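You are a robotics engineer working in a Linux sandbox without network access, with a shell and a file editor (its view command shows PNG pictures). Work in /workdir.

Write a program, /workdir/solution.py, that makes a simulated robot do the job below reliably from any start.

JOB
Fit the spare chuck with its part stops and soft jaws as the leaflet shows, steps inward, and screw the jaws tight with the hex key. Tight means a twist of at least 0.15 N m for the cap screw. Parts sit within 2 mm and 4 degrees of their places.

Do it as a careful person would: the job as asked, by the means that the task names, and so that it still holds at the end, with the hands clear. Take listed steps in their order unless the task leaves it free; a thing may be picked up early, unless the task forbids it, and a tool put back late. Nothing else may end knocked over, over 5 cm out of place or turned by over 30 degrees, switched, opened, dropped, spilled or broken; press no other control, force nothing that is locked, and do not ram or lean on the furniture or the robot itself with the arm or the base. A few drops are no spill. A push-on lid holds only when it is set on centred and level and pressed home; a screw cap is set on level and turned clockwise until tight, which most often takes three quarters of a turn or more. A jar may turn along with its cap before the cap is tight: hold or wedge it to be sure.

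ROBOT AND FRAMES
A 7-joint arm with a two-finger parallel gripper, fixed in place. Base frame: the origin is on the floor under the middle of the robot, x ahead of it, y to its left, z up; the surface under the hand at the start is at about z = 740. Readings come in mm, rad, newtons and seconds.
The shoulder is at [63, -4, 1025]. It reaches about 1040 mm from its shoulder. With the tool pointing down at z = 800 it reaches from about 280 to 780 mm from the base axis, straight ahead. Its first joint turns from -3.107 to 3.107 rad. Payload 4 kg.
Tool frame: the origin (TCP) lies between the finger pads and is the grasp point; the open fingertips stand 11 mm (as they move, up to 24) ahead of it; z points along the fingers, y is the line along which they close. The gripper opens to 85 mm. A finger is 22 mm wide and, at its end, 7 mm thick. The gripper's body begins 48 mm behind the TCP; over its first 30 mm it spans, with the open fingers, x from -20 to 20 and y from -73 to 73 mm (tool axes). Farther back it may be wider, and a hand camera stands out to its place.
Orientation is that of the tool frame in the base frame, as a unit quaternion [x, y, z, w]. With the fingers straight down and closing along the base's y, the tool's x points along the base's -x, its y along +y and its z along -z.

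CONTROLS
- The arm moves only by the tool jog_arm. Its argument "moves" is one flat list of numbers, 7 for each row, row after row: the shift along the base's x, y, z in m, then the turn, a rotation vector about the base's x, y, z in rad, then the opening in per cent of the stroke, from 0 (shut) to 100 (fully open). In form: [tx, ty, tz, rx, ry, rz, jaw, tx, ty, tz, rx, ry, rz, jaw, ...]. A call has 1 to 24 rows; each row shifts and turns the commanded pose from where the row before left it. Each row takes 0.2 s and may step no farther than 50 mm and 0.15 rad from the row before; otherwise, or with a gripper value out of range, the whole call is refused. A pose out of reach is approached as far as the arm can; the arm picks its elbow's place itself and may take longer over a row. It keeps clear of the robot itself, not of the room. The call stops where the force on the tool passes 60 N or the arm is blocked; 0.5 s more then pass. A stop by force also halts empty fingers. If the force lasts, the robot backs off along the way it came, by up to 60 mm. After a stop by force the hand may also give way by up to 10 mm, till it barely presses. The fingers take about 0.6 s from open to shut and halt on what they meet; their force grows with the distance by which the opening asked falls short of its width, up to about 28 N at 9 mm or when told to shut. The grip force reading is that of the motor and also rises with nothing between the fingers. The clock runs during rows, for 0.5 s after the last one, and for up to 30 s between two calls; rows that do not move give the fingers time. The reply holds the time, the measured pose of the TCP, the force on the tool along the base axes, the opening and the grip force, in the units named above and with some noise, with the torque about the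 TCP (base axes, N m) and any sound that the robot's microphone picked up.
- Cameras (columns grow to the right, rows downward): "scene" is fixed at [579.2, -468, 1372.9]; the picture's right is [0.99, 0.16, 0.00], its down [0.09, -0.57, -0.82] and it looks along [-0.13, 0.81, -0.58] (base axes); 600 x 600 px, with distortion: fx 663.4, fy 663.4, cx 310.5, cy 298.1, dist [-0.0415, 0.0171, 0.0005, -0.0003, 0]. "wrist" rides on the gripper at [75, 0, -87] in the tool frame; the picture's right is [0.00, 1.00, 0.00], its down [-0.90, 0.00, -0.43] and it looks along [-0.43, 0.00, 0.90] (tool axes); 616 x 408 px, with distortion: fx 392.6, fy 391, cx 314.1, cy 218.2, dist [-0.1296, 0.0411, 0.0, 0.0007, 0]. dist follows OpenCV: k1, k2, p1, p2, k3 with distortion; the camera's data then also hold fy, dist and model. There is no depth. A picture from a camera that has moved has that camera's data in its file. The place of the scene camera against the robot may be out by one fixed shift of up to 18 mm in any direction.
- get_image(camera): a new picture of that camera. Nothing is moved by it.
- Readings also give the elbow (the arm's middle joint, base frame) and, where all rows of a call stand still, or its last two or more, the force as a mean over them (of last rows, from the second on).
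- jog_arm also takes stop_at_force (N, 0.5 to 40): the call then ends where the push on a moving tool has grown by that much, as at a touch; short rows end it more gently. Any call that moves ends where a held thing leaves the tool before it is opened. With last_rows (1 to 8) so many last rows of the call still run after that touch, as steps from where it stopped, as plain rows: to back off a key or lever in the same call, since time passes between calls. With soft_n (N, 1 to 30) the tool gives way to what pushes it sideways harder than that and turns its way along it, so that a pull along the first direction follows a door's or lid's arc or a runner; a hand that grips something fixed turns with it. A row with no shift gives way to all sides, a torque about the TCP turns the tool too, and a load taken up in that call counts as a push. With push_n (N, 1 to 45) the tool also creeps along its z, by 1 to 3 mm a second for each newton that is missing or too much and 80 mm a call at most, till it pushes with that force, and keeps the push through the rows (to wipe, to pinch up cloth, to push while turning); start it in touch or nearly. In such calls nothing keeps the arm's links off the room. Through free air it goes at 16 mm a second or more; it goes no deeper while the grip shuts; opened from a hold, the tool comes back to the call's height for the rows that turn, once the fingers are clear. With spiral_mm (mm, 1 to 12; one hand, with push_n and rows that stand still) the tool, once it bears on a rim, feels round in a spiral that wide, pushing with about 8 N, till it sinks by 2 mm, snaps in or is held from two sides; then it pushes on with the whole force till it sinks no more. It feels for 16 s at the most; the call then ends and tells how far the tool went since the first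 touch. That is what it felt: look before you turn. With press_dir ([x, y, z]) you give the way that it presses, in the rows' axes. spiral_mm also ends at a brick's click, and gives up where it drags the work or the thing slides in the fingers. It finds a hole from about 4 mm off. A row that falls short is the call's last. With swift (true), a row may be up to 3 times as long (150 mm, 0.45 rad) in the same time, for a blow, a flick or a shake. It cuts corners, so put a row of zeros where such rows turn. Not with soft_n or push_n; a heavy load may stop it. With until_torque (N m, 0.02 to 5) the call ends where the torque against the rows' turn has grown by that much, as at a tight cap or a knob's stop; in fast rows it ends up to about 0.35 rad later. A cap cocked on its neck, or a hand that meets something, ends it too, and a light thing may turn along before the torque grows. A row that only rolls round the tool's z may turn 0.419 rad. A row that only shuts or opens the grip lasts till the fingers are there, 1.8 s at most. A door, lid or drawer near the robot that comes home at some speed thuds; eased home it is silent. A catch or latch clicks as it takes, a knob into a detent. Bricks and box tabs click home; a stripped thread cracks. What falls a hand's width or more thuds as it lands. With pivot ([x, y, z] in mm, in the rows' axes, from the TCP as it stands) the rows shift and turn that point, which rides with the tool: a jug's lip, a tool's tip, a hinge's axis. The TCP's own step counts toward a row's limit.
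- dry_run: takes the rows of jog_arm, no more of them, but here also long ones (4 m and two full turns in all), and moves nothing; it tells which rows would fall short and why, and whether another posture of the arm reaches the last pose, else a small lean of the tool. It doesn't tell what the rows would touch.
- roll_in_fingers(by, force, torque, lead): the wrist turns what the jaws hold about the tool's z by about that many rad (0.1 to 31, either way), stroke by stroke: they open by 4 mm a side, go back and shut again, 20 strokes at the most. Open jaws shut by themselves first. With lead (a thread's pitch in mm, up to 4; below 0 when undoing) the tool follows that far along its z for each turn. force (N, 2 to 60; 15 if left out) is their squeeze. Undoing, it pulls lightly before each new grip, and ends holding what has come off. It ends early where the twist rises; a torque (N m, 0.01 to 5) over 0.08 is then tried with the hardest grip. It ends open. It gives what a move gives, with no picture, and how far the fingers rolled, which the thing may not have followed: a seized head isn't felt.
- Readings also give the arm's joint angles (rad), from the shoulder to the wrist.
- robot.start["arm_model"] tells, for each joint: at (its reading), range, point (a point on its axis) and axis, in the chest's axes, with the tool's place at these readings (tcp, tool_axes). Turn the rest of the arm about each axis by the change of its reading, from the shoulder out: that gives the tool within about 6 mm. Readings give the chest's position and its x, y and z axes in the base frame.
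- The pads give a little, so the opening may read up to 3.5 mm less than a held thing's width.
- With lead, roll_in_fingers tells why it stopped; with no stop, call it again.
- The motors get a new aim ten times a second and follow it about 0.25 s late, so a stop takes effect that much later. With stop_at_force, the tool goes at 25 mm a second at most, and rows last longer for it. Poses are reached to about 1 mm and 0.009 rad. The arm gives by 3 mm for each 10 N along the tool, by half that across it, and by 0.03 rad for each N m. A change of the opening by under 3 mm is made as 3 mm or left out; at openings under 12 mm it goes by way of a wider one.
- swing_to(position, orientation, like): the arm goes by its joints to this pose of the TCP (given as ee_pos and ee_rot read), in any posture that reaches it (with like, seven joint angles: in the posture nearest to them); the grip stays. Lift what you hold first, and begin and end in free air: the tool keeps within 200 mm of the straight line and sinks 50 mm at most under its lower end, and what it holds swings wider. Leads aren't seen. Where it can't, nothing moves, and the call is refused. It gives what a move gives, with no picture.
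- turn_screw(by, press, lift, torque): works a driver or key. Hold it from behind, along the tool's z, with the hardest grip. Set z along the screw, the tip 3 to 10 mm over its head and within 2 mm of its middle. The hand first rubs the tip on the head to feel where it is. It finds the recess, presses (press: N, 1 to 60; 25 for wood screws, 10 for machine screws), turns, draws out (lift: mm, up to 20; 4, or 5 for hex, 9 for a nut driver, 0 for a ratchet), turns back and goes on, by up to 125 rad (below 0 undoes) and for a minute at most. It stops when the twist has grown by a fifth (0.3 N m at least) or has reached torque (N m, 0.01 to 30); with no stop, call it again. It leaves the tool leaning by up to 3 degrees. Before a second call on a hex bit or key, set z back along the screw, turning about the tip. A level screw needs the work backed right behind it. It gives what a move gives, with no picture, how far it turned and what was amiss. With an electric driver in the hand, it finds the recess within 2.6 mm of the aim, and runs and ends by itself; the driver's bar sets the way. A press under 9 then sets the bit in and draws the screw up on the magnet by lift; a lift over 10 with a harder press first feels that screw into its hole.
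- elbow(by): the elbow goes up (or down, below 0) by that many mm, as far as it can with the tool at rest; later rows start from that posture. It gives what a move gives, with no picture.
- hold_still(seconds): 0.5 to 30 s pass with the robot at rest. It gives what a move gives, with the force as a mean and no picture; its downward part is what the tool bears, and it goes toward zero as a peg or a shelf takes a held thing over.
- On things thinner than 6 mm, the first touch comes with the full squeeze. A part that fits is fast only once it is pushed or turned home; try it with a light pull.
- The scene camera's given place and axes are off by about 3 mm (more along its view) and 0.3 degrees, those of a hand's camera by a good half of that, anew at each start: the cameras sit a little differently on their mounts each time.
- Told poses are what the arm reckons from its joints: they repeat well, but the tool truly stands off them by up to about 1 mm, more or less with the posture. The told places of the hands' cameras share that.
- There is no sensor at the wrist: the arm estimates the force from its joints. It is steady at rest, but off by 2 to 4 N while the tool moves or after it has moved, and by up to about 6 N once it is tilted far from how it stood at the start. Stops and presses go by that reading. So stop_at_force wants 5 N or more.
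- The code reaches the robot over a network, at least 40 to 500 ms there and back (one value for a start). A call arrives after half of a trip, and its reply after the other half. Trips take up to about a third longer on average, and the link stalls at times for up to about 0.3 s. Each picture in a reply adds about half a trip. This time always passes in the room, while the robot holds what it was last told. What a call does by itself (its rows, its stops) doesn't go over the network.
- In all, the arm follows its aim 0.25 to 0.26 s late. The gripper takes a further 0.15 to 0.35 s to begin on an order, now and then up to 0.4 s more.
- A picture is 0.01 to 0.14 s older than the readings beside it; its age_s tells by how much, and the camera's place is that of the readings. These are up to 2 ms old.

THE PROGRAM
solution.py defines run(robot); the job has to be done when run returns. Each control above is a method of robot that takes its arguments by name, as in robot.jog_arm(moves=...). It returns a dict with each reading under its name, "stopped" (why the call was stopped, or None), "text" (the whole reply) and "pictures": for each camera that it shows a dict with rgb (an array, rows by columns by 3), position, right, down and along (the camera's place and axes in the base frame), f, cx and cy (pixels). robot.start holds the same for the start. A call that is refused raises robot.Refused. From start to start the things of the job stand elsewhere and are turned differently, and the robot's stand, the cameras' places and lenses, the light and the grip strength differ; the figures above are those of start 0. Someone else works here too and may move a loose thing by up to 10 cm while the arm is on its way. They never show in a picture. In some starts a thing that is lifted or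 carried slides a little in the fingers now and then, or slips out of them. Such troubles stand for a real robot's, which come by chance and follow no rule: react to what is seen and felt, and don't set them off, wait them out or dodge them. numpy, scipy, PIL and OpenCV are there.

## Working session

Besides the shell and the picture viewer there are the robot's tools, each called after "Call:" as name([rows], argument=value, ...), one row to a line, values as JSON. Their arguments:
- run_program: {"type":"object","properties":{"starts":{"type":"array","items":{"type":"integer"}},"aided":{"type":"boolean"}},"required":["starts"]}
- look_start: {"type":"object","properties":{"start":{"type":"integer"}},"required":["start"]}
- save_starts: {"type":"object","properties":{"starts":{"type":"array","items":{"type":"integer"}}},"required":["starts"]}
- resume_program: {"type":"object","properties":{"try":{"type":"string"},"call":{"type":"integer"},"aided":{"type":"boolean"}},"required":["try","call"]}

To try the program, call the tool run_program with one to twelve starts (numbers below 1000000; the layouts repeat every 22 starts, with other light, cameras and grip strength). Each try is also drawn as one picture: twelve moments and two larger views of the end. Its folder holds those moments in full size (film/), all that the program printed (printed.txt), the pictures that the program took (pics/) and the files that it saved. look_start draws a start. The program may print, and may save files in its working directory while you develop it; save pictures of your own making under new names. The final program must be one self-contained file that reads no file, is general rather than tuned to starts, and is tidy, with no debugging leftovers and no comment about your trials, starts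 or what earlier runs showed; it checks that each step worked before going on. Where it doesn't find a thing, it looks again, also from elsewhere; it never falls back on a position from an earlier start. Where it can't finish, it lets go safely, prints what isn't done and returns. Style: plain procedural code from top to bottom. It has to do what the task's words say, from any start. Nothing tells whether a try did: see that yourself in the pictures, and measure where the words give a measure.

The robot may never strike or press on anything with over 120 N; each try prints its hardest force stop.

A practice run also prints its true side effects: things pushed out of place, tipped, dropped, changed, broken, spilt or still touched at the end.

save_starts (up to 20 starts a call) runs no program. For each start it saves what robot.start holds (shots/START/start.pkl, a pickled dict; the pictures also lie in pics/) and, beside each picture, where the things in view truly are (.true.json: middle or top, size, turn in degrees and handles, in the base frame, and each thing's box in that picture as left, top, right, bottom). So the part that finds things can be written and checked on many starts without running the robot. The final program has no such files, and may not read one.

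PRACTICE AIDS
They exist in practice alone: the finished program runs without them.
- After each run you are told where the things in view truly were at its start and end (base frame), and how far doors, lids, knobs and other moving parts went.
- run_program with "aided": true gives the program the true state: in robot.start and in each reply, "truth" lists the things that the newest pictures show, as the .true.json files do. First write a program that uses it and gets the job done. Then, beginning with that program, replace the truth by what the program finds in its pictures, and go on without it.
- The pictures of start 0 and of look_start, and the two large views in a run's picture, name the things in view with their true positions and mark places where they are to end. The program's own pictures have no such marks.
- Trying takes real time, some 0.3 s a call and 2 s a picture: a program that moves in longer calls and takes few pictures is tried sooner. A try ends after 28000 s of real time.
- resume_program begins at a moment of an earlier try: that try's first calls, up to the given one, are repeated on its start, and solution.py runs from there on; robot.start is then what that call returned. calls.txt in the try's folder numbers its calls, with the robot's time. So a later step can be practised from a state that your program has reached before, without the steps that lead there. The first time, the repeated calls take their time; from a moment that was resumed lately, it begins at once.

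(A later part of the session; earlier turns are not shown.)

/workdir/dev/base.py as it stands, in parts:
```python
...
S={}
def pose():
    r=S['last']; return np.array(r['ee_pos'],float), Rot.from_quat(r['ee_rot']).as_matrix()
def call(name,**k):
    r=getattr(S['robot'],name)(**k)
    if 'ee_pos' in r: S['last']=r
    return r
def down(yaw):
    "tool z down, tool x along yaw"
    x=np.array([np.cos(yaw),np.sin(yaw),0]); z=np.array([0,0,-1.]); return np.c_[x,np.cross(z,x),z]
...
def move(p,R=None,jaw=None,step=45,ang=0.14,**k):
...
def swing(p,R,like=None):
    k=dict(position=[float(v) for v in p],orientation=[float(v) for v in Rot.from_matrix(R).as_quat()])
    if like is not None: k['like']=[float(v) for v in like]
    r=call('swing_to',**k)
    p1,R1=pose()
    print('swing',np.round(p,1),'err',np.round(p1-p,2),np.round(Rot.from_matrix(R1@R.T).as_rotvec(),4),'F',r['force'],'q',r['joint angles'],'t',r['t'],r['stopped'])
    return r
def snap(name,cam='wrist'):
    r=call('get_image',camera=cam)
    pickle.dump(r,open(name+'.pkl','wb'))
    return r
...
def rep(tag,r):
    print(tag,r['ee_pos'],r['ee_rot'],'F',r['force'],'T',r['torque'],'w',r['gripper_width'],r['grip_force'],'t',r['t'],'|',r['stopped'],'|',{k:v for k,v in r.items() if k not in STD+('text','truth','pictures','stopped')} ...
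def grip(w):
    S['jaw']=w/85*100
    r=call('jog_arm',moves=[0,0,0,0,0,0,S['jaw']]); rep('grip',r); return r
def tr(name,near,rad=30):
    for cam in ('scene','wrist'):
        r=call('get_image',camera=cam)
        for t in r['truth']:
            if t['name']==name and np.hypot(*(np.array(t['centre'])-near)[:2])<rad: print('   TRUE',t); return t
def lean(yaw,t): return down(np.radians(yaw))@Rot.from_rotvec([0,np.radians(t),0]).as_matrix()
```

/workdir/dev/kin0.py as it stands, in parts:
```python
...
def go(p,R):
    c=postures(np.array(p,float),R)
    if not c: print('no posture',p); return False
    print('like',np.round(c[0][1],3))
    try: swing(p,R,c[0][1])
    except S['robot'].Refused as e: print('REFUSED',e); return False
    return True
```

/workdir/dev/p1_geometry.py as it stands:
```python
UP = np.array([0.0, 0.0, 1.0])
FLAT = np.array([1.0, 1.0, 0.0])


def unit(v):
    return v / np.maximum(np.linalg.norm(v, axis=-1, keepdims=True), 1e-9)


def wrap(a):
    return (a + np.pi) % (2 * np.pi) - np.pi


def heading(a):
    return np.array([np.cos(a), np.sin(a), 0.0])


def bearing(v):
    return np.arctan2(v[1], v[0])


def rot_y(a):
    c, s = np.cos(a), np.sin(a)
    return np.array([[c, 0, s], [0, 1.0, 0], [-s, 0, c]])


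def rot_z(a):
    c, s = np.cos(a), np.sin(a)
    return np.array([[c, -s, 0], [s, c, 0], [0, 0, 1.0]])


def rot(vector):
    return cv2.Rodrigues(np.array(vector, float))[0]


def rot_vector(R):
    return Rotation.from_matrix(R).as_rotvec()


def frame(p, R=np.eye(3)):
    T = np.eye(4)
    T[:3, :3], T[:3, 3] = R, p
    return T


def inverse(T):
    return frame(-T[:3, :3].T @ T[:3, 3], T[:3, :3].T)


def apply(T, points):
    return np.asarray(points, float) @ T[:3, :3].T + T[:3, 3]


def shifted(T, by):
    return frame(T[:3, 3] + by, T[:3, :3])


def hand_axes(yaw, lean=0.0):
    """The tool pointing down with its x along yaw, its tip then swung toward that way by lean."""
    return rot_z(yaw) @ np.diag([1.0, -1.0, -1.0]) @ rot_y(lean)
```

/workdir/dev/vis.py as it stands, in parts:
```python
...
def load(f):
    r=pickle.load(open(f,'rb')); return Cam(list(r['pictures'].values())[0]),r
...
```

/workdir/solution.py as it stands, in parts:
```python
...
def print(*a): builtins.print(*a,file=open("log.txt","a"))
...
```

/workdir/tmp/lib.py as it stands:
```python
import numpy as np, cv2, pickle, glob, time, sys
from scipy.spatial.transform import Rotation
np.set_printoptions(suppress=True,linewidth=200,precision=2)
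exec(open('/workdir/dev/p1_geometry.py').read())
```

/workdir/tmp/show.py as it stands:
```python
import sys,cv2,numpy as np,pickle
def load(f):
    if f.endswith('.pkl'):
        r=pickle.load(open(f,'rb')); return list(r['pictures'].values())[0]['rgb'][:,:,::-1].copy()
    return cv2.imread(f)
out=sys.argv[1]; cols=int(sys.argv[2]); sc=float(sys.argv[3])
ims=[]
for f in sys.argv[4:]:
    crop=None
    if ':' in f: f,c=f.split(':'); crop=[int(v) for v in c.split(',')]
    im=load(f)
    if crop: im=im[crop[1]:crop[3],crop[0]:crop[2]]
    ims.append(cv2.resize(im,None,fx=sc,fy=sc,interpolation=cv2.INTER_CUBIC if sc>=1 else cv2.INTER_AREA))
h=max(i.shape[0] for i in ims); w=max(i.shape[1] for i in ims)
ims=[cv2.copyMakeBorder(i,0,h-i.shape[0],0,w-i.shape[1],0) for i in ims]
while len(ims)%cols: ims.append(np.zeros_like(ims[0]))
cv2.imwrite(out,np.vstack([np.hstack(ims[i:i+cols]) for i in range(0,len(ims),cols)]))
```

```bash
cd /workdir; python - <<'E'
import json,glob,pickle
for s in (0,):
    seen={}
    for f in glob.glob(f'shots/{s}/**/*.true.json',recursive=True):
        d=json.load(open(f))
        for t in (d if isinstance(d,list) else d.get('things',d)):
            seen[(t['name'],tuple(t.get('centre',t.get('top'))))]=t
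    for k in sorted(seen): print(seen[k])
E
cat runs/006_start0/printed.txt | cut -c1-330 | tail -40
```

```text
{'name': 'cap screw', 'centre': [489.0, 213.0, 745.0], 'size': [13.0, 13.0, 43.0], 'yaw': -165.0, 'tilt': 85, 'foot_top_z': [735.0, 755.0], 'box': [328, 358, 342, 385]}
{'name': 'cap screw', 'centre': [572.0, 44.0, 745.0], 'size': [13.0, 13.0, 43.0], 'yaw': -33.0, 'tilt': 85, 'foot_top_z': [735.0, 755.0], 'box': [366, 467, 400, 487]}
{'name': 'cap screw', 'centre': [720.0, 164.0, 745.0], 'size': [13.0, 13.0, 43.0], 'yaw': 86.0, 'tilt': 85, 'foot_top_z': [735.0, 755.0], 'box': [489, 412, 523, 423]}
{'name': 'hex key', 'centre': [782.0, 270.0, 793.0], 'size': [70.0, 16.0, 95.0], 'yaw': -33.0, 'tilt': 0, 'foot_top_z': [746.0, 841.0], 'box': [533, 303, 587, 348]}
{'name': 'key block', 'centre': [782.0, 270.0, 763.0], 'size': [72.0, 72.0, 46.0], 'yaw': -33.0, 'tilt': 0, 'foot_top_z': [740.0, 786.0], 'box': [510, 324, 587, 396]}
{'name': 'part stop', 'centre': [428.0, 301.0, 760.0], 'size': [16.0, 16.0, 41.0], 'yaw': -2.0, 'tilt': 0, 'foot_top_z': [740.0, 781.0], 'box': [296, 307, 307, 333]}
{'name': 'part stop', 'centre': [461.0, 181.0, 760.0], 'size': [16.0, 16.0, 41.0], 'yaw': 134.0, 'tilt': 0, 'foot_top_z': [740.0, 781.0], 'box': [304, 362, 316, 390]}
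{'name': 'part stop', 'centre': [488.0, 407.0, 760.0], 'size': [16.0, 16.0, 41.0], 'yaw': 87.0, 'tilt': 0, 'foot_top_z': [740.0, 781.0], 'box': [345, 272, 356, 296]}
{'name': 'soft jaw', 'centre': [305.0, 325.0, 755.0], 'size': [56.0, 26.0, 30.0], 'yaw': 65.0, 'tilt': 0, 'foot_top_z': [740.0, 770.0], 'box': [209, 288, 245, 326]}
{'name': 'soft jaw', 'centre': [418.0, 507.0, 755.0], 'size': [56.0, 26.0, 30.0], 'yaw': -5.0, 'tilt': 0, 'foot_top_z': [740.0, 770.0], 'box': [300, 240, 335, 265]}
{'name': 'soft jaw', 'centre': [622.0, 421.0, 755.0], 'size': [56.0, 26.0, 30.0], 'yaw': 132.0, 'tilt': 0, 'foot_top_z': [740.0, 770.0], 'box': [417, 273, 452, 301]}
{'name': 'stop block', 'centre': [332.0, 403.0, 751.0], 'size': [132.0, 40.0, 22.0], 'yaw': -45.0, 'tilt': 0, 'foot_top_z': [740.0, 762.0], 'box': [225, 256, 288, 311]}
joint angles: [0.51, 0.88, -0.063, 0.84, 0.045, 1.412, -2.485]
elbow: [345.1, 153.2, 1293.0]
chest position: [0.2, 0.0, 1024.8]
chest axes: [[1.0, 0.0, 0.0], [0.0, 1.0, 0.0], [0.0, 0.0, 1.0]]
turned: 4.555
   TRUE {'name': 'cap screw', 'centre': [609.0, 327.0, 825.0], 'size': [13.0, 13.0, 43.0], 'yaw': 100.0, 'tilt': 0, 'foot_top_z': [803.0, 846.0]}
   TRUE {'name': 'hex key', 'centre': [608.0, 327.0, 894.0], 'size': [70.0, 16.0, 95.0], 'yaw': -110.0, 'tilt': 1, 'foot_top_z': [846.0, 942.0]}
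move [608.6 327.2 937.7] err [0.34 0.46 0.49] [-0.0016 -0.0011  0.01  ] F [1.3, -0.8, 1.0] w 15.6 q [0.515, 0.895, -0.061, 0.805, 0.051, 1.442, -2.478] t 167.9
turn [607.2, 325.7, 938.5] [-0.489, 0.872, 0.004, 0.005] F [0.3, -0.4, -0.9] T [0.1, 0.09, 0.0] w 15.6 27.4 t 224.4 | None | {'turned': 13.875}
t: 224.4
ee_pos: [607.2, 325.7, 938.5]
ee_rot: [-0.489, 0.872, 0.004, 0.005]
force: [0.3, -0.4, -0.9]
torque: [0.1, 0.09, 0.0]
gripper_width: 15.6
grip_force: 27.4
joint angles: [0.531, 0.874, -0.002, 0.845, -0.005, 1.412, -2.651]
elbow: [340.9, 158.9, 1295.0]
chest position: [0.2, 0.0, 1024.8]
chest axes: [[1.0, 0.0, 0.0], [0.0, 1.0, 0.0], [0.0, 0.0, 1.0]]
turned: 13.875
   TRUE {'name': 'cap screw', 'centre': [609.0, 327.0, 822.0], 'size': [13.0, 13.0, 43.0], 'yaw': -46.0, 'tilt': 0, 'foot_top_z': [800.0, 843.0]}
   TRUE {'name': 'hex key', 'centre': [607.0, 327.0, 895.0], 'size': [70.0, 16.0, 95.0], 'yaw': -121.0, 'tilt': 1, 'foot_top_z': [847.0, 943.0]}
move [607.7 326.8 938.5] err [ 0.45  0.48 -0.51] [-0.001   0.0017 -0.001 ] F [0.7, -0.8, -0.3] w 15.6 q [0.536, 0.892, 0.002, 0.812, -0.003, 1.44, -2.655] t 226.5
turn [608.8, 325.5, 935.5] [-0.464, 0.886, 0.006, 0.005] F [1.3, -0.5, -1.1] T [0.07, 0.22, 0.0] w 15.6 28.0 t 293.5 | None | {'turned': 11.083}
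t: 293.5
ee_pos: [608.8, 325.5, 935.5]
ee_rot: [-0.464, 0.886, 0.006, 0.005]
force: [1.3, -0.5, -1.1]
torque: [0.07, 0.22, 0.0]
gripper_width: 15.6
grip_force: 28.0
joint angles: [0.511, 0.883, -0.045, 0.84, 0.024, 1.41, -2.719]
elbow: [346.3, 153.9, 1291.8]
chest position: [0.2, 0.0, 1024.8]
chest axes: [[1.0, 0.0, 0.0], [0.0, 1.0, 0.0], [0.0, 0.0, 1.0]]
turned: 11.083
   TRUE {'name': 'cap screw', 'centre': [609.0, 327.0, 819.0], 'size': [13.0, 13.0, 43.0], 'yaw': -116.0, 'tilt': 0, 'foot_top_z': [797.0, 840.0]}
   TRUE {'name': 'hex key', 'centre': [609.0, 327.0, 893.0], 'size': [70.0, 16.0, 95.0], 'yaw': -125.0, 'tilt': 1, 'foot_top_z': [845.0, 940.0]}
move [609.1 326.9 935.5] err [ 0.09 -0.04  0.49] [-0.0009  0.0018  0.    ] F [0.4, -0.3, 0.2] w 15.6 q [0.52, 0.897, -0.038, 0.808, 0.03, 1.438, -2.724] t 295.6
```

```bash
cd /workdir; cat dev/base.py dev/kin0.py > solution.py; cat >> solution.py <<'E'

import builtins
def print(*a): builtins.print(*a,file=open("log.txt","a"))
def run(robot):
    S['robot']=robot; S['last']=robot.start; S['jaw']=100
    swing([420,450,950],down(0),like=[0.9,0.6,0,1.4,0,1.1,-0.9])
    C=np.array([572.8,289.7,801]); a0=np.radians(45.0)
    for k,near,off in ((2,[418,507,755],0),(1,[305,325,755],1.0)):
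      while True:
        t=tr('soft jaw',near,120); near=t['centre']; x,y,_=near
        grip(45)
        go([x,y,900],down(np.radians(t['yaw']))); move([x,y,772]); grip(0); snap(f'j2_{k}')
        r=move([x,y,900])
        if r['gripper_width']<20: continue
        a=a0+k*2*np.pi/3
        h=C+52.3*np.array([np.cos(a),np.sin(a),0])+[off,0,0]
        go(h+[0,0,100],down(a)); 
        if S['last']['gripper_width']>20: break
        near=S['last']['ee_pos']
      move(h+[0,0,48]); snap(f'j4_{k}')
      r=move(h+[0,0,32],step=2,stop_at_force=8); rep('ins',r); snap(f'j5_{k}'); tr('soft jaw',h)
      r=call('jog_arm',moves=[0,0,0,0,0,0,0]*3,push_n=12,spiral_mm=3); rep('spiral',r); print(r['text']); tr('soft jaw',h)
      grip(40); move(h+[0,0,110]); tr('soft jaw',h); snap(f'j6_{k}')
      if k==2: h2=h
    h=h2
    b=np.radians(34.2); u=np.array([np.cos(b),np.sin(b),0]); head=np.array([571.3,41.7,746.5])-17.5*u
    R=down(b)@Rot.from_rotvec([0,np.radians(45),0]).as_matrix()
    corner=np.array([-11,0,24.]); p=np.array([head[0],head[1],741.5])-R@corner
    grip(35)
    go(p+[0,0,150],R); move(p+[0,0,50]);  move(p,step=10); grip(0); snap('w2')
    p1,R1=pose(); tipT=R1.T@(head+39*u+[0,0,-3]-p1); axT=R1.T@(np.array([u[0],u[1],-0.075])); axT/=np.linalg.norm(axT); print('tipT',tipT,axT)
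    move(p+[0,0,170])
    beta=np.arctan2(axT[0],axT[2])
    R=down(np.radians(27+110))@Rot.from_rotvec([0,-beta,0]).as_matrix()
    top=h+[0,0,35]
    go(top+[0,0,60]-R@tipT,R); snap('w4'); move(top+[0,0,5]-R@tipT); snap('w5'); tr('cap screw',h)
    r=move(top+[0,0,-34]-R@tipT,step=3,stop_at_force=6); rep('ins',r); snap('w6'); tr('cap screw',h)
    grip(30); p1,R1=pose(); move(p1-R1[:,2]*60); tr('cap screw',h); snap('w7')
    # key block
    grip(85); go([620,200,950],lean(57,30))
    K=np.array([782,270,780.]); e=np.array([np.cos(np.radians(57)),np.sin(np.radians(57)),0])
    R=lean(57,30); p=K-20*e
    move(p-R[:,2]*110); move(p-R[:,2]*60); r=move(p,step=10,stop_at_force=10); rep('blk',r); grip(0)
    d=np.array([-35,-75,0])
    move(p+[0,0,5]); move(p+d+[0,0,5],step=15); r=move(p+d+[0,0,-3],step=2,stop_at_force=8); grip(85); move(p+d-R[:,2]*110)
    t=tr('hex key',K+d,60); x,y,_=t['centre']; ky=np.radians(t['yaw'])
    grip(45); move([x-40,y,920],down(ky)); move([x,y,880]); move([x,y,832]); snap('k4'); grip(0); snap('k5')
    move([x,y,895],step=10); snap('k6'); move([x-60,y,960]); snap('k7'); tr('hex key',[x-60,y,0])
    go([h[0],h[1],970],down(np.radians(30))); snap('k8')
    move([h[0],h[1],848+6+86]); snap('k9'); snap('k9s','scene')
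    for i in range(10):
        r=call('turn_screw',by=125,press=10,lift=5,torque=0.6); rep('turn',r); tr('cap screw',h); tr('hex key',h); snap(f't{i}')
        p1,R1=pose(); tip=p1+R1[:,2]*86; yaw=np.arctan2(R1[1,0],R1[0,0])
        if r['stopped']: print(r['text']); break
        move(tip+[0,0,86],down(yaw))
    r=call('turn_screw',by=125,press=10,lift=5,torque=1.0); rep('turn',r); print(r['text']); tr('cap screw',h); tr('hex key',h)
    p1,R1=pose(); move(p1+[0,0,30],step=5); snap('u0'); tr('cap screw',h); tr('hex key',h); tr('soft jaw',h)
    go([x-40,y,930],down(ky)); move([x,y,880]); snap('u1'); r=move([x,y,828],step=4,stop_at_force=8); rep('back',r); tr('hex key',[x,y,0]); grip(45); move([x,y,890]); tr('hex key',[x,y,0]); snap('u2')
E
```

```text
(no output)
```

Call:
run_program(starts=[22], aided=true)

```text
start 22: the program ran to its end; ended at 290 s after 114 calls; force stops 0; side effects: ck key block was pushed out of place; picture: runs/009_start22/film.png
truly, at the start (base frame, mm): part stop middle [428.0, 301.0, 760.0], turned -2.0 degrees; soft jaw middle [418.0, 507.0, 755.0], turned -5.0 degrees; part stop middle [461.0, 181.0, 760.0], turned 134.0 degrees; soft jaw middle [306.0, 325.0, 755.0], turned 65.0 degrees; part stop middle [488.0, 407.0, 760.0], turned 87.0 degrees; soft jaw middle [622.0, 421.0, 755.0], turned 132.0 degrees; cap screw middle [572.0, 44.0, 745.0], turned -33.0 degrees; cap screw middle [720.0, 163.0, 745.0], turned 86.0 degrees; cap screw middle [489.0, 213.0, 745.0], turned -165.0 degrees; stop block middle [332.0, 403.0, 751.0], turned -45.0 degrees
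truly, at the end (base frame, mm): part stop middle [428.0, 301.0, 760.0], turned -2.0 degrees; soft jaw middle [635.0, 198.0, 762.0], turned -125.0 degrees; part stop middle [461.0, 181.0, 760.0], turned 134.0 degrees; soft jaw middle [522.0, 304.0, 822.0], turned 165.0 degrees; soft jaw middle [622.0, 421.0, 755.0], turned 132.0 degrees; cap screw middle [682.0, 260.0, 752.0], turned 28.0 degrees; cap screw middle [715.0, 159.0, 745.0], turned 91.0 degrees; cap screw middle [489.0, 213.0, 745.0], turned -165.0 degrees; hex key middle [749.0, 199.0, 797.0], turned -35.0 degrees; key block middle [747.0, 195.0, 766.0], turned -35.0 degrees; screw block middle [686.0, 49.0, 753.0], turned -45.0 degrees; leaflet middle [747.0, 568.0, 873.0], turned -53.0 degrees
```

```bash
cd /workdir; cut -c1-260 runs/009_start22/log.txt | grep -v '^like' | grep -v -E '^(t|ee_pos|ee_rot|force|torque|gripper_width|grip_force|joint angles|elbow|chest position|chest axes):' | head -120
```

```text
swing [420 450 950] err [-0.3 -0.1 -0.5] [0.002 0.004 0.002] F [-0.7, -1.4, -0.2] q [1.009, 0.71, 0.237, 1.143, -0.164, 1.307, -0.782] t 9.3 None
   TRUE {'name': 'soft jaw', 'centre': [418.0, 507.0, 755.0], 'size': [56.0, 26.0, 30.0], 'yaw': -5.0, 'tilt': 0, 'foot_top_z': [740.0, 770.0]}
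grip [419.9, 449.6, 949.5] [1.0, 0.001, 0.001, -0.001] F [-0.6, -0.1, -0.6] T [0.07, -0.09, -0.09] w 45.2 0.1 t 11.0 | None | {}
swing [418. 507. 900.] err [ 0.   0.3 -0.1] [ 0.0001  0.002  -0.0008] F [1.0, -0.2, 0.5] q [0.953, 0.862, 0.002, 0.997, -0.003, 1.285, -1.04] t 12.5 None
move [418. 507. 772.] err [0.7 0.3 0.9] [ 0.002  -0.0001 -0.    ] F [0.4, 1.4, -1.4] w 45.2 q [0.955, 1.005, 0.003, 1.129, -0.007, 1.007, -1.037] t 13.8
grip [418.1, 507.0, 772.2] [0.999, -0.044, -0.001, -0.001] F [0.6, 2.0, -1.7] T [-0.23, 0.09, -0.05] w 26.1 38.3 t 15.7 | None | {}
move [418. 507. 900.] err [-0.2 -0.9  0.3] [-0.002   0.0001  0.    ] F [-1.4, 1.3, -2.9] w 26.1 q [0.955, 0.859, 0.007, 1.0, -0.007, 1.283, -1.037] t 17.2
swing [586.3 239.2 901. ] err [-0.24 -0.48 -0.1 ] [-0.0032  0.0024 -0.0008] F [-1.3, 2.2, -2.0] q [0.424, 0.757, 0.002, 1.206, 0.0, 1.183, -1.735] t 20.0 None
move [586.3 239.2 849. ] err [0.16 0.02 0.3 ] [0. 0. 0.] F [0.3, 1.9, -0.3] w 26.1 q [0.429, 0.813, 0.007, 1.272, -0.003, 1.059, -1.731] t 21.1
STOPPED stopped in row 9: the force on the tool changed by as much as was asked; the commanded pose now lies on the row's line, as far along as the tool got
move [586.3 239.2 833. ] err [0.46 0.02 6.1 ] [ 0.0044 -0.0008  0.0028] F [-1.1, 2.3, 1.6] w 26.1 q [0.426, 0.826, 0.005, 1.285, -0.007, 1.033, -1.726] t 23.8
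ins [586.8, 239.2, 839.1] [0.794, -0.608, -0.001, 0.0] F [-1.1, 2.3, 1.6] T [-0.29, -0.15, 0.14] w 26.1 37.8 t 23.8 | stopped in row 9: the force on the tool changed by as much as was asked; the commanded pose now lies on the row's line, as far along as the to
   TRUE {'name': 'soft jaw', 'centre': [587.0, 239.0, 822.0], 'size': [56.0, 26.0, 30.0], 'yaw': -75.0, 'tilt': 0, 'foot_top_z': [807.0, 837.0]}
spiral [585.4, 238.8, 839.5] [0.793, -0.609, 0.009, -0.012] F [-1.0, 2.1, 0.1] T [-0.27, -0.1, -0.04] w 26.1 37.6 t 32.3 | stopped in row 3: it sank and bears again, or is held from two sides; the commanded pose is now the measured one | {'the tool went since 
mean force: [-2.13, 1.96, 7.85]
joints allow a turn about the tool's z of: [1.92, -5.411]
the tool went since the first touch: [-1.4, -0.5, 0.3]
stopped in row 3: it sank and bears again, or is held from two sides; the commanded pose is now the measured one
   TRUE {'name': 'soft jaw', 'centre': [586.0, 238.0, 822.0], 'size': [56.0, 26.0, 30.0], 'yaw': -75.0, 'tilt': 1, 'foot_top_z': [807.0, 838.0]}
grip [585.4, 238.8, 839.4] [0.793, -0.609, 0.008, -0.011] F [-0.6, 2.1, -0.2] T [-0.28, -0.13, -0.06] w 40.6 0.1 t 33.8 | None | {}
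move [586.3 239.2 911. ] err [ 0.36  0.22 -0.2 ] [-0.0024 -0.0032 -0.    ] F [-0.6, 2.0, -0.4] w 40.6 q [0.44, 0.724, 0.026, 1.237, -0.012, 1.152, -1.726] t 34.8
   TRUE {'name': 'soft jaw', 'centre': [586.0, 238.0, 822.0], 'size': [56.0, 26.0, 30.0], 'yaw': -75.0, 'tilt': 0, 'foot_top_z': [807.0, 837.0]}
   TRUE {'name': 'soft jaw', 'centre': [306.0, 325.0, 755.0], 'size': [56.0, 26.0, 30.0], 'yaw': 65.0, 'tilt': 0, 'foot_top_z': [740.0, 770.0]}
grip [586.9, 239.5, 910.7] [0.793, -0.609, 0.009, -0.012] F [-0.6, 2.2, 0.3] T [-0.47, -0.06, -0.1] w 45.6 0.0 t 36.6 | None | {}
swing [306. 325. 900.] err [0.  0.1 0.3] [ 0.0021 -0.0034 -0.0056] F [0.9, 1.8, -0.7] q [0.895, 0.405, -0.033, 1.864, 0.019, 0.869, 0.192] t 43.0 None
move [306. 325. 772.] err [-0.3 -0.3 -0.6] [-0.0038  0.0023  0.0072] F [-2.1, 2.5, -1.8] w 45.6 q [0.899, 0.661, -0.031, 1.984, 0.044, 0.499, 0.176] t 44.5
grip [305.9, 324.6, 771.8] [0.843, 0.538, 0.0, 0.001] F [-2.0, 2.5, -1.8] T [-0.37, -0.27, 0.1] w 26.1 38.2 t 46.2 | None | {}
move [306. 325. 900.] err [ 0.1 -0.2 -0.1] [ 0.0028 -0.0006  0.0028] F [1.1, 2.4, -1.7] w 26.1 q [0.897, 0.407, -0.033, 1.862, 0.019, 0.871, 0.199] t 47.7
swing [523.3 303.2 901. ] err [0.12 0.26 0.1 ] [0.     0.     0.0012] F [-0.5, 2.9, -0.4] q [0.546, 0.702, -0.058, 1.319, 0.042, 1.122, 2.272] t 54.5 None
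move [523.3 303.2 849. ] err [-0.38  0.26  0.4 ] [ 0.0017 -0.0022 -0.0003] F [-1.1, 0.3, -0.7] w 26.1 q [0.541, 0.761, -0.065, 1.386, 0.052, 0.993, 2.264] t 55.5
STOPPED stopped in row 7: the force on the tool changed by as much as was asked; the commanded pose now lies on the row's line, as far along as the tool got
move [523.3 303.2 833. ] err [-1.18  0.86  7.8 ] [-0.0012  0.0062  0.0003] F [-3.4, 1.5, -0.7] w 26.1 q [0.553, 0.773, -0.045, 1.393, 0.037, 0.979, 2.274] t 57.8
ins [522.1, 304.1, 840.8] [0.13, 0.992, 0.0, -0.002] F [-3.4, 1.5, -0.7] T [-0.07, -0.15, 0.0] w 26.1 37.8 t 57.8 | stopped in row 7: the force on the tool changed by as much as was asked; the commanded pose now lies on the row's line, as far along as the tool
   TRUE {'name': 'soft jaw', 'centre': [522.0, 303.0, 823.0], 'size': [56.0, 26.0, 30.0], 'yaw': 165.0, 'tilt': 0, 'foot_top_z': [808.0, 838.0]}
spiral [521.6, 304.7, 840.2] [0.134, 0.991, -0.003, 0.009] F [-1.9, 1.5, 5.7] T [-0.12, -0.08, -0.09] w 26.1 37.5 t 75.5 | None | {'the tool went since the first touch': [-0.4, 0.9, 0.0]}
mean force: [-2.12, 0.6, 7.03]
joints allow a turn about the tool's z of: [6.109, -1.396]
the tool went since the first touch: [-0.4, 0.9, 0.0]
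   TRUE {'name': 'soft jaw', 'centre': [522.0, 304.0, 822.0], 'size': [56.0, 26.0, 30.0], 'yaw': 164.0, 'tilt': 0, 'foot_top_z': [807.0, 837.0]}
grip [521.6, 304.3, 840.3] [0.133, 0.991, -0.003, 0.009] F [-1.3, 1.4, -0.8] T [-0.22, -0.1, -0.1] w 40.6 0.0 t 77.5 | None | {}
move [523.3 303.2 911. ] err [-2.28  0.46 -4.8 ] [-0.008  -0.001  -0.0182] F [0.6, 1.7, -1.3] w 40.6 q [0.552, 0.689, -0.077, 1.326, 0.08, 1.124, 2.211] t 78.5
   TRUE {'name': 'soft jaw', 'centre': [522.0, 304.0, 822.0], 'size': [56.0, 26.0, 30.0], 'yaw': 165.0, 'tilt': 0, 'foot_top_z': [807.0, 837.0]}
grip [521.1, 303.6, 906.0] [0.142, 0.99, -0.008, 0.009] F [0.7, 1.8, -1.1] T [-0.4, 0.05, -0.03] w 35.5 0.1 t 80.0 | None | {}
swing [549.2  26.7 916.2] err [-0.52 -0.3  -0.15] [ 0.0002 -0.0012  0.0032] F [2.4, -0.4, -0.1] q [-0.323, 0.417, -0.017, 2.217, 1.508, -0.586, -0.756] t 89.4 None
move [549.2  26.7 816.2] err [ 0.78 -0.7  -0.35] [ 0.0005  0.001  -0.0023] F [-0.5, 0.0, 0.3] w 35.5 q [-0.248, 0.705, 0.082, 2.276, 1.075, -0.74, -0.239] t 90.6
move [549.2  26.7 766.2] err [-0.32  0.7   0.75] [0. 0. 0.] F [-0.7, 0.4, 0.8] w 35.5 q [-0.227, 0.857, 0.105, 2.272, 0.946, -0.838, -0.082] t 92.3
grip [548.7, 27.4, 767.0] [0.884, 0.271, 0.365, -0.112] F [-0.7, 0.4, 0.8] T [-0.11, 0.02, -0.11] w 12.9 37.4 t 93.5 | None | {}
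tipT [17.59904536  0.7887831  50.68316678] [ 0.65390145 -0.00187621  0.75657741]
move [549.2  26.7 936.2] err [ 0.08 -0.3  -0.05] [0. 0. 0.] F [-0.9, -0.3, -2.3] w 12.9 q [-0.346, 0.367, -0.051, 2.19, 1.623, -0.569, -0.899] t 95.3
REFUSED it found no way there; nothing moved
move [571.3 252.1 890.9] err [ 0.4   0.07 -0.65] [ 0.0007  0.0002 -0.0018] F [-0.4, 0.3, -2.7] w 12.9 q [0.429, 0.525, 0.08, 2.142, 0.59, -0.354, -0.422] t 97.5
STOPPED stopped in row 12: the force on the tool changed by as much as was asked; the commanded pose now lies on the row's line, as far along as the tool got
move [571.3 252.1 851.9] err [-0.1   0.67 10.65] [ 0.0018 -0.0049  0.0049] F [-1.9, -0.8, 1.0] w 12.9 q [0.471, 0.599, 0.136, 2.166, 0.522, -0.457, -0.361] t 101.2
ins [571.2, 252.8, 862.5] [0.882, 0.272, 0.367, -0.113] F [-1.9, -0.8, 1.0] T [0.09, -0.21, -0.04] w 12.9 37.5 t 101.2 | stopped in row 12: the force on the tool changed by as much as was asked; the commanded pose now lies on the row's line, as far along as th
grip [571.3, 252.6, 862.4] [0.882, 0.271, 0.368, -0.112] F [-1.7, -1.0, 0.4] T [0.09, -0.17, -0.03] w 29.6 0.0 t 103.0 | None | {}
move [536.  228.8 904.6] err [-0.17 -0.26 -0.13] [0. 0. 0.] F [0.8, 0.7, -3.6] w 29.6 q [0.412, 0.433, 0.091, 2.265, 0.588, -0.394, -0.389] t 104.1
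grip [535.9, 228.5, 904.7] [0.882, 0.271, 0.368, -0.112] F [0.8, 0.2, -3.3] T [0.18, -0.2, -0.05] w 85.0 0.1 t 106.4 | None | {}
swing [620 200 950] err [ 0.   0.2 -0.2] [-0.0036 -0.0025 -0.0038] F [-0.9, 0.2, -0.7] q [0.124, 0.536, -0.037, 1.602, -0.562, 0.717, 1.216] t 111.9 None
move [741.2 207.1 875.3] err [-0.15  0.    1.04] [0.0023 0.0028 0.0038] F [-0.6, 1.8, -0.7] w 85.0 q [0.129, 0.88, 0.005, 1.182, -0.562, 0.805, 1.206] t 114.1
move [754.8 228.1 832. ] err [ 0.13 -0.27 -0.46] [0. 0. 0.] F [-1.5, 0.9, 0.8] w 85.0 q [0.154, 0.976, -0.007, 1.133, -0.565, 0.749, 1.203] t 115.3
move [771.1 253.2 780. ] err [ 0.59 -0.33 -0.1 ] [0. 0. 0.] F [-1.6, 0.4, 0.3] w 85.0 q [0.187, 1.098, -0.014, 1.042, -0.565, 0.707, 1.185] t 118.3
blk [771.7, 252.9, 779.9] [0.849, 0.461, 0.227, -0.123] F [-1.6, 0.4, 0.3] T [-0.19, -0.25, -0.11] w 85.0 0.0 t 118.3 | None | {}
grip [770.7, 253.6, 781.0] [0.849, 0.461, 0.227, -0.124] F [-0.1, 2.0, -0.5] T [-0.05, -0.2, -0.16] w 72.2 37.4 t 120.0 | None | {}
move [771.1 253.2 785. ] err [ 0.49 -2.43 -3.5 ] [-0.0018  0.0034  0.0005] F [-1.1, 0.5, -5.4] w 72.2 q [0.183, 1.094, -0.012, 1.037, -0.564, 0.716, 1.182] t 120.9
move [736.1 178.2 785. ] err [-0.01  2.07  2.5 ] [-0.0017 -0.0009 -0.0005] F [-0.5, 1.1, -3.3] w 72.2 q [0.037, 0.995, -0.094, 1.265, -0.574, 0.637, 1.344] t 123.5
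STOPPED stopped in row 5: the force on the tool changed by as much as was asked; the commanded pose now lies on the row's line, as far along as the tool got
move [736.1 178.2 777. ] err [ 0.39  1.37 10.2 ] [0. 0. 0.] F [0.0, 1.7, -1.9] w 72.2 q [0.035, 0.997, -0.096, 1.262, -0.571, 0.637, 1.344] t 125.2
grip [736.6, 179.7, 787.4] [0.849, 0.461, 0.225, -0.123] F [-0.8, 1.0, -1.5] T [-0.09, -0.25, -0.16] w 85.0 0.1 t 126.2 | None | {}
move [706.2 132.1 875.3] err [ 0.15  0.5  -0.36] [ 0.0009 -0.0017 -0.0002] F [0.3, 0.6, -1.2] w 85.0 q [-0.051, 0.803, -0.099, 1.361, -0.538, 0.752, 1.342] t 127.5
   TRUE {'name': 'hex key', 'centre': [749.0, 197.0, 797.0], 'size': [70.0, 16.0, 95.0], 'yaw': -33.0, 'tilt': 8, 'foot_top_z': [748.0, 845.0]}
grip [706.8, 132.5, 875.0] [0.849, 0.461, 0.226, -0.123] F [-0.3, 0.5, -0.7] T [-0.16, -0.04, -0.17] w 45.2 0.2 t 129.1 | None | {}
move [709. 197. 920.] err [-0.2 -0.1  0.8] [-0.0042 -0.0071 -0.0062] F [-0.7, 1.2, 0.4] w 45.2 q [0.438, 1.056, 0.579, 0.578, -0.49, 1.578, -0.717] t 132.2
move [749. 197. 880.] err [-0.2 -0.3  0.1] [0.0011 0.0038 0.0044] F [-1.4, 1.2, -0.3] w 45.2 q [0.304, 1.299, 0.55, 0.103, -0.534, 1.754, -0.827] t 133.6
move [749. 197. 832.] err [-0.2  0.2 -0.2] [0.0025 0.0013 0.    ] F [0.1, 0.9, 1.0] w 45.2 q [0.358, 1.274, 0.545, 0.342, -0.515, 1.569, -0.761] t 134.6
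grip [748.1, 196.7, 831.7] [0.959, -0.285, 0.001, 0.004] F [-0.9, 1.5, 1.6] T [-0.36, -0.14, -0.08] w 16.0 37.9 t 136.2 | None | {}
move [749. 197. 895.] err [-1.4 -0.4 -0.8] [ 0.006 -0.008  0.   ] F [0.5, 1.6, -1.9] w 15.6 q [0.288, 1.304, 0.531, 0.031, -0.524, 1.803, -0.848] t 138.8
move [689. 197. 960.] err [ 1.6  0.7 -0.6] [-0.0027  0.005   0.0019] F [1.1, 2.0, -0.1] w 15.6 q [0.45, 0.983, 0.555, 0.606, -0.45, 1.62, -0.721] t 141.1
   TRUE {'name': 'hex key', 'centre': [691.0, 196.0, 924.0], 'size': [70.0, 16.0, 95.0], 'yaw': -33.0, 'tilt': 1, 'foot_top_z': [877.0, 972.0]}
swing [586.3 239.2 970. ] err [0.26 0.42 0.2 ] [ 0.0039  0.001  -0.0016] F [-0.6, 0.6, -3.3] q [0.421, 0.7, -0.005, 1.086, 0.0, 1.354, 0.098] t 145.5 None
move [586.3 239.2 940. ] err [-0.34 -0.28  0.6 ] [ 0.0005 -0.0019 -0.    ] F [-1.7, 0.5, -1.9] w 15.6 q [0.419, 0.717, -0.007, 1.152, 0.002, 1.271, 0.098] t 146.6
turn [586.7, 238.2, 868.3] [0.216, 0.976, 0.013, -0.025] F [-0.4, 2.1, -1.6] T [-0.36, -0.1, -0.02] w 15.6 37.9 t 209.7 | the bit has found no recess | {'turned': 0.0}
   TRUE {'name': 'hex key', 'centre': [586.0, 238.0, 834.0], 'size': [70.0, 16.0, 95.0], 'yaw': 155.0, 'tilt': 2, 'foot_top_z': [785.0, 882.0]}
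mean force: [0.98, 1.88, 2.46]
turned: 0.0
stopped: the bit has found no recess
turn [585.0, 238.1, 868.4] [0.805, 0.592, 0.026, -0.012] F [-0.4, 3.5, -1.1] T [-0.29, 0.0, 0.02] w 15.6 38.3 t 273.6 | the bit has found no recess | {'turned': 0.0}
mean force: [-0.31, 1.39, 2.42]
turned: 0.0
stopped: the bit has found no recess
   TRUE {'name': 'hex key', 'centre': [586.0, 238.0, 834.0], 'size': [70.0, 16.0, 95.0], 'yaw': 73.0, 'tilt': 2, 'foot_top_z': [785.0, 882.0]}
move [585.  238.1 898.4] err [0.1 0.1 0.1] [-0.0001 -0.      0.0016] F [-1.3, 2.2, -3.0] w 15.6 q [-0.016, 0.897, -0.895, 1.267, 0.677, 1.23, 0.401] t 276.3
   TRUE {'name': 'hex key', 'centre': [586.0, 238.0, 863.0], 'size': [70.0, 16.0, 95.0], 'yaw': 73.0, 'tilt': 2, 'foot_top_z': [815.0, 912.0]}
   TRUE {'name': 'soft jaw', 'centre': [586.0, 238.0, 822.0], 'size': [56.0, 26.0, 30.0], 'yaw': -75.0, 'tilt': 0, 'foot_top_z': [807.0, 837.0]}
swing [709. 197. 930.] err [ 0.2 -0.2 -0.8] [ 0.0019 -0.0006  0.004 ] F [0.7, 0.6, -1.6] q [0.295, 1.044, 0.012, 0.518, -0.012, 1.578, -0.86] t 281.9 None
move [749. 197. 880.] err [-0.2  0.2  0.6] [0. 0. 0.] F [-0.9, 1.1, -0.6] w 15.6 q [0.278, 1.321, 0.023, 0.051, -0.024, 1.768, -0.848] t 283.2
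STOPPED stopped in row 12: the force on the tool changed by as much as was asked; the commanded pose now lies on the row's line, as far along as the tool got
move [749. 197. 828.] err [-0.4  0.2 18.9] [-0.     -0.      0.0025] F [-1.0, 2.0, -1.3] w 15.6 q [0.279, 1.264, 0.019, 0.291, -0.021, 1.583, -0.845] t 286.4
back [748.6, 197.2, 846.9] [0.96, -0.281, 0.0, -0.001] F [-1.0, 2.0, -1.3] T [-0.36, -0.3, -0.05] w 15.6 37.7 t 286.4 | stopped in row 12: the force on the tool changed by as much as was asked; the commanded pose now lies on the row's line, as far along as the
   TRUE {'name': 'hex key', 'centre': [748.0, 196.0, 815.0], 'size': [70.0, 16.0, 95.0], 'yaw': -33.0, 'tilt': 1, 'foot_top_z': [767.0, 863.0]}
grip [748.6, 196.7, 848.1] [0.959, -0.282, 0.001, -0.001] F [-1.6, 2.1, -1.7] T [-0.36, -0.29, -0.16] w 45.2 0.1 t 288.1 | None | {}
move [749. 197. 890.] err [-0.8  0.2 -1. ] [-0.0006 -0.0019 -0.    ] F [-0.5, 3.1, -1.7] w 45.2 q [0.278, 1.314, 0.07, 0.04, -0.07, 1.784, -0.846] t 289.8
   TRUE {'name': 'hex key', 'centre': [749.0, 199.0, 797.0], 'size': [70.0, 16.0, 95.0], 'yaw': -35.0, 'tilt': 8, 'foot_top_z': [748.0, 845.0]}
```

View /workdir/runs/009_start22/film.png

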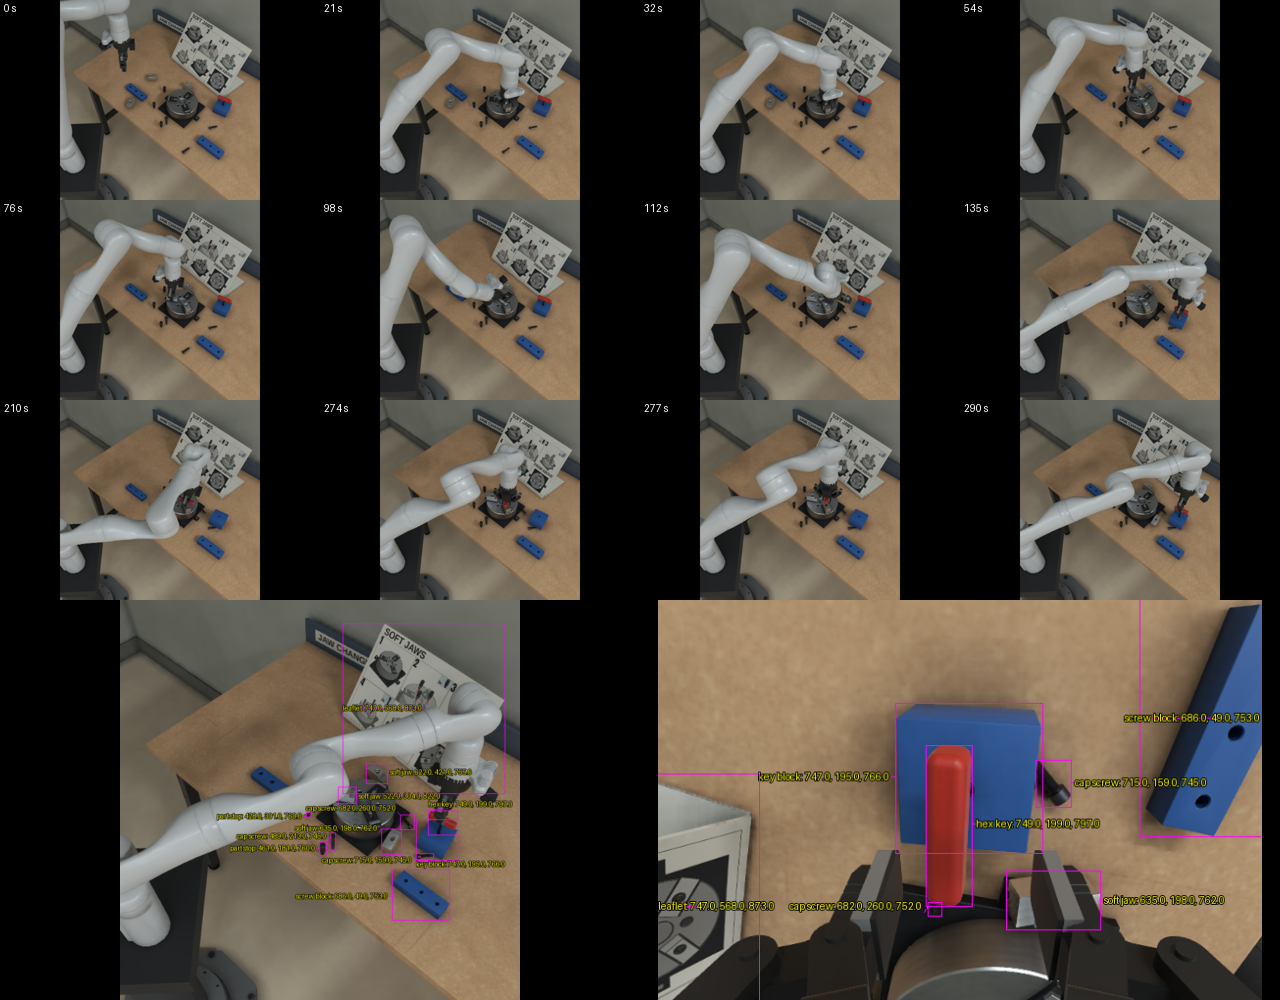

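```bash
cd /workdir; grep -B3 -A1 REFUSED runs/009_start22/log.txt | cut -c1-220; grep -B2 -A2 REFUSED runs/008_start*/log.txt | cut -c1-260; grep -A1 '^like' runs/008_start0/log.txt | cut -c1-200 | head -24
```

```text
tipT [17.59904536  0.7887831  50.68316678] [ 0.65390145 -0.00187621  0.75657741]
move [549.2  26.7 936.2] err [ 0.08 -0.3  -0.05] [0. 0. 0.] F [-0.9, -0.3, -2.3] w 12.9 q [-0.346, 0.367, -0.051, 2.19, 1.623, -0.569, -0.899] t 95.3
like [ 0.821  0.691 -0.     1.449  0.798  1.151  1.174]
REFUSED it found no way there; nothing moved
move [571.3 252.1 890.9] err [ 0.4   0.07 -0.65] [ 0.0007  0.0002 -0.0018] F [-0.4, 0.3, -2.7] w 12.9 q [0.429, 0.525, 0.08, 2.142, 0.59, -0.354, -0.422] t 97.5
runs/008_start15/log.txt-swing [ 90.  552.3 979.2] err [ 0.   -0.42  0.24] [-0.0007 -0.0052 -0.0026] F [0.2, -0.2, 1.3] q [1.48, 0.363, -0.026, 1.742, -0.028, 0.593, 0.087] t 38.5 None
runs/008_start15/log.txt-like [ 1.893  0.408 -0.     1.671  0.228  0.65  -0.475]
runs/008_start15/log.txt:REFUSED it found no way there; nothing moved
runs/008_start15/log.txt-like [ 1.404  0.954 -0.     0.975  0.335  0.871 -0.796]
runs/008_start15/log.txt-swing [260.6 722.8 879.2] err [-0.97  0.64 -0.06] [ 0.0008  0.0038 -0.0023] F [-0.6, 0.7, 0.0] q [1.408, 0.955, 0.016, 0.969, 0.312, 0.873, -0.785] t 42.8 None
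--
runs/008_start3/log.txt-swing [386.4 598.8 877.3] err [ 0.73  0.3  -0.1 ] [0.004  0.0018 0.0005] F [0.6, 0.7, -0.7] q [1.094, 0.981, 0.012, 0.826, 0.037, 1.248, -0.517] t 64.8 None
runs/008_start3/log.txt-like [ 1.788  0.43   0.713  2.205 -1.152  0.329  1.116]
runs/008_start3/log.txt:REFUSED it found no way there; nothing moved
runs/008_start3/log.txt-like [ 1.351  0.417  0.     1.949 -0.075  0.693  0.577]
runs/008_start3/log.txt-swing [136.3 409.8 877.3] err [-0.21  0.26 -0.2 ] [ 0.0022 -0.0015  0.0009] F [2.5, 1.0, -1.2] q [1.337, 0.417, -0.014, 1.95, -0.066, 0.691, 0.572] t 69.8 None
like [ 0.555  0.459  0.     1.698 -0.     0.539  0.   ]
swing [554.4 306.6 949.2] err [-0.36 -0.3   0.64] [0.0002 0.0012 0.0016] F [0.6, -0.3, 0.4] q [0.553, 0.457, 0.005, 1.698, -0.012, 0.541, 0.017] t 8.2 None
like [ 5.260e-01  8.080e-01 -0.000e+00  1.069e+00  1.000e-03  1.265e+00
 -1.971e+00]
--
like [ 0.555  0.883 -0.     0.916  0.     1.342  0.   ]
swing [596.8 332.9 911.5] err [ 0.2  -0.02  0.08] [-0.0023  0.     -0.004 ] F [0.9, -1.7, -0.6] q [0.543, 0.885, -0.026, 0.913, 0.023, 1.344, -0.014] t 22.1 None
like [ 5.850e-01  8.080e-01  0.000e+00  1.069e+00 -1.000e-03  1.265e+00
  1.971e+00]
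--
like [ 0.298  0.722 -0.     1.428 -0.542  0.92   1.575]
swing [579.5 292.3 889.2] err [ 0.77 -0.73 -0.36] [ 0.002   0.0047 -0.005 ] F [0.9, -0.7, -0.1] q [0.276, 0.726, -0.03, 1.424, -0.52, 0.918, 1.559] t 32.0 None
like [-0.045  0.759 -0.     1.042 -0.373  1.059  0.968]
swing [749.6  67.8 979.2] err [ 0.72 -0.72  0.34] [-0.0046  0.0032 -0.0014] F [0.6, -2.6, -0.1] q [-0.044, 0.763, 0.003, 1.033, -0.37, 1.068, 0.963] t 35.0 None
like [ 0.195  0.498 -0.     1.522 -0.35   0.775  0.799]
swing [629.4 188.  979.2] err [-0.77 -0.02 -0.26] [-0.0038  0.0014 -0.0016] F [2.0, -0.1, 0.1] q [0.188, 0.497, -0.01, 1.52, -0.333, 0.778, 0.785] t 37.6 None
like [ 0.542  0.351  0.     1.76  -0.184  0.604  0.372]
swing [509.2 308.2 979.2] err [-0.26 -0.23 -0.16] [-0.0038  0.0014 -0.0016] F [0.9, -1.5, 1.0] q [0.539, 0.353, -0.003, 1.756, -0.175, 0.611, 0.363] t 40.1 None
like [ 0.959  0.338  0.     1.78   0.134  0.588 -0.269]
swing [389.  428.4 979.2] err [-0.26  0.16 -0.06] [-0.0019 -0.002  -0.0037] F [0.5, -1.0, 0.0] q [0.949, 0.34, -0.014, 1.777, 0.152, 0.592, -0.284] t 43.3 None
like [ 1.324  0.464 -0.     1.579  0.335  0.738 -0.747]
swing [268.7 548.6 979.2] err [-0.05  0.55 -0.56] [-0.0029  0.0009  0.0057] F [1.4, -2.1, -0.9] q [1.314, 0.468, -0.009, 1.573, 0.335, 0.744, -0.738] t 46.0 None
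like [ 0.918  0.387  0.     2.137  0.835  0.399 -1.475]
swing [398.3 295.4 879.2] err [-0.35  0.17 -0.06] [ 0.0016  0.0003 -0.0024] F [1.7, 0.2, -0.3] q [0.915, 0.386, 0.002, 2.135, 0.827, 0.4, -1.468] t 49.4 None
```

```bash
cd /workdir; cat > tmp/t2.py <<'E'
exec(open('/workdir/tmp/lib.py').read())
SH=np.array([60.,0,1025]); L1,L2,L3=420.9,314.4,309.5
def fk(q):
    A=rot_z(q[0])@rot_y(q[1]); e=SH+A[:,2]*L1; A=A@rot_z(-q[2])@rot_y(q[3]); w=e+A[:,2]*L2
    A=A@rot_z(-q[4])@rot_y(q[5])@rot_z(np.pi-q[6]); return w+A[:,2]*L3,A,e,w
for a,b in (([-0.346, 0.367, -0.051, 2.19, 1.623, -0.569, -0.899],[ 0.821,0.691,0,1.449,0.798,1.151,1.174]),([1.48, 0.363, -0.026, 1.742, -0.028, 0.593, 0.087],[ 1.893,0.408,0,1.671,0.228,0.65,-0.475]),([1.094, 0.981, 0.012, 0.826, 0.037, 1.248, -0.517],[ 1.788,0.43,0.713,2.205,-1.152,0.329,1.116])):
    for s in np.linspace(0,1,6):
        p,A,e,w=fk(np.array(a)*(1-s)+np.array(b)*s); print(p,A[:,2],e,w)
    print()
E
python tmp/t2.py; python tmp/show.py tmp/a.png 3 1 shots/15/pics/000_scene.png shots/3/pics/000_scene.png shots/1/pics/000_scene.png; ls shots/15 shots/15/pics
```

```text
[550.26  25.15 936.71] [ 0.58  0.4  -0.71] [ 202.08  -51.22 1417.87] [ 369.43  -97.68 1155.8 ]
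[627.59  27.49 929.77] [ 0.64  0.19 -0.75] [ 235.03  -19.79 1407.27] [ 429.62  -30.3  1160.54]
[675.88  57.26 933.49] [ 0.66 -0.01 -0.75] [ 259.07   24.17 1395.06] [ 470.91   59.07 1165.38]
[685.12 110.47 939.14] [ 0.64 -0.17 -0.75] [ 270.17   77.72 1381.3 ] [ 486.48  164.44 1170.26]
[650.23 179.12 942.62] [ 0.58 -0.32 -0.75] [ 265.3   136.75 1366.04] [ 471.41  277.89 1175.13]
[571.31 252.15 945.71] [ 0.48 -0.45 -0.76] [ 242.8   196.31 1349.35] [ 423.28  390.12 1179.9 ]

[ 91.48 552.05 979.02] [ 0.    0.43 -0.9 ] [  73.55  148.84 1418.47] [  90.06  418.95 1258.43]
[ 57.51 555.55 978.13] [ 0.    0.42 -0.91] [  61.25  152.98 1417.11] [  57.02  424.39 1258.47]
[ 23.4  557.31 977.67] [ 0.    0.42 -0.91] [  48.37  156.08 1415.72] [  23.29  427.18 1258.48]
[-10.86 557.37 977.65] [ 0.    0.42 -0.91] [  34.98  158.05 1414.29] [ -10.92  427.23 1258.46]
[-45.24 555.71 978.11] [ 0.    0.42 -0.91] [  21.19  158.85 1412.84] [ -45.38  424.5  1258.42]
[-79.75 552.3  979.07] [ 0.    0.43 -0.9 ] [   7.12  158.41 1411.35] [ -79.86  418.94 1258.36]

[388.08 598.35 877.52] [ 0.08  0.06 -1.  ] [ 220.53  310.78 1259.1 ] [ 363.27  581.08 1185.54]
[300.65 601.3  868.86] [-0.    0.13 -0.99] [ 166.75  303.71 1296.15] [ 302.12  560.63 1175.67]
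[239.12 585.99 868.59] [-0.05  0.22 -0.97] [ 117.42  284.41 1329.91] [ 255.18  517.4  1169.97]
[206.13 555.6  874.08] [-0.04  0.32 -0.95] [  75.38  254.39 1359.97] [ 219.22  456.76 1167.08]
[198.58 505.55 879.93] [ 0.03  0.39 -0.92] [  43.05  215.81 1385.97] [ 189.95  383.3  1164.13]
[206.44 427.5  879.15] [ 0.14  0.41 -0.9 ] [  22.19  171.34 1407.58] [ 163.17  301.24 1158.39]

shots/15:
pics
start.pkl

shots/15/pics:
000_scene.json
000_scene.png
000_scene.true.json
000_wrist.json
000_wrist.png
000_wrist.true.json
```

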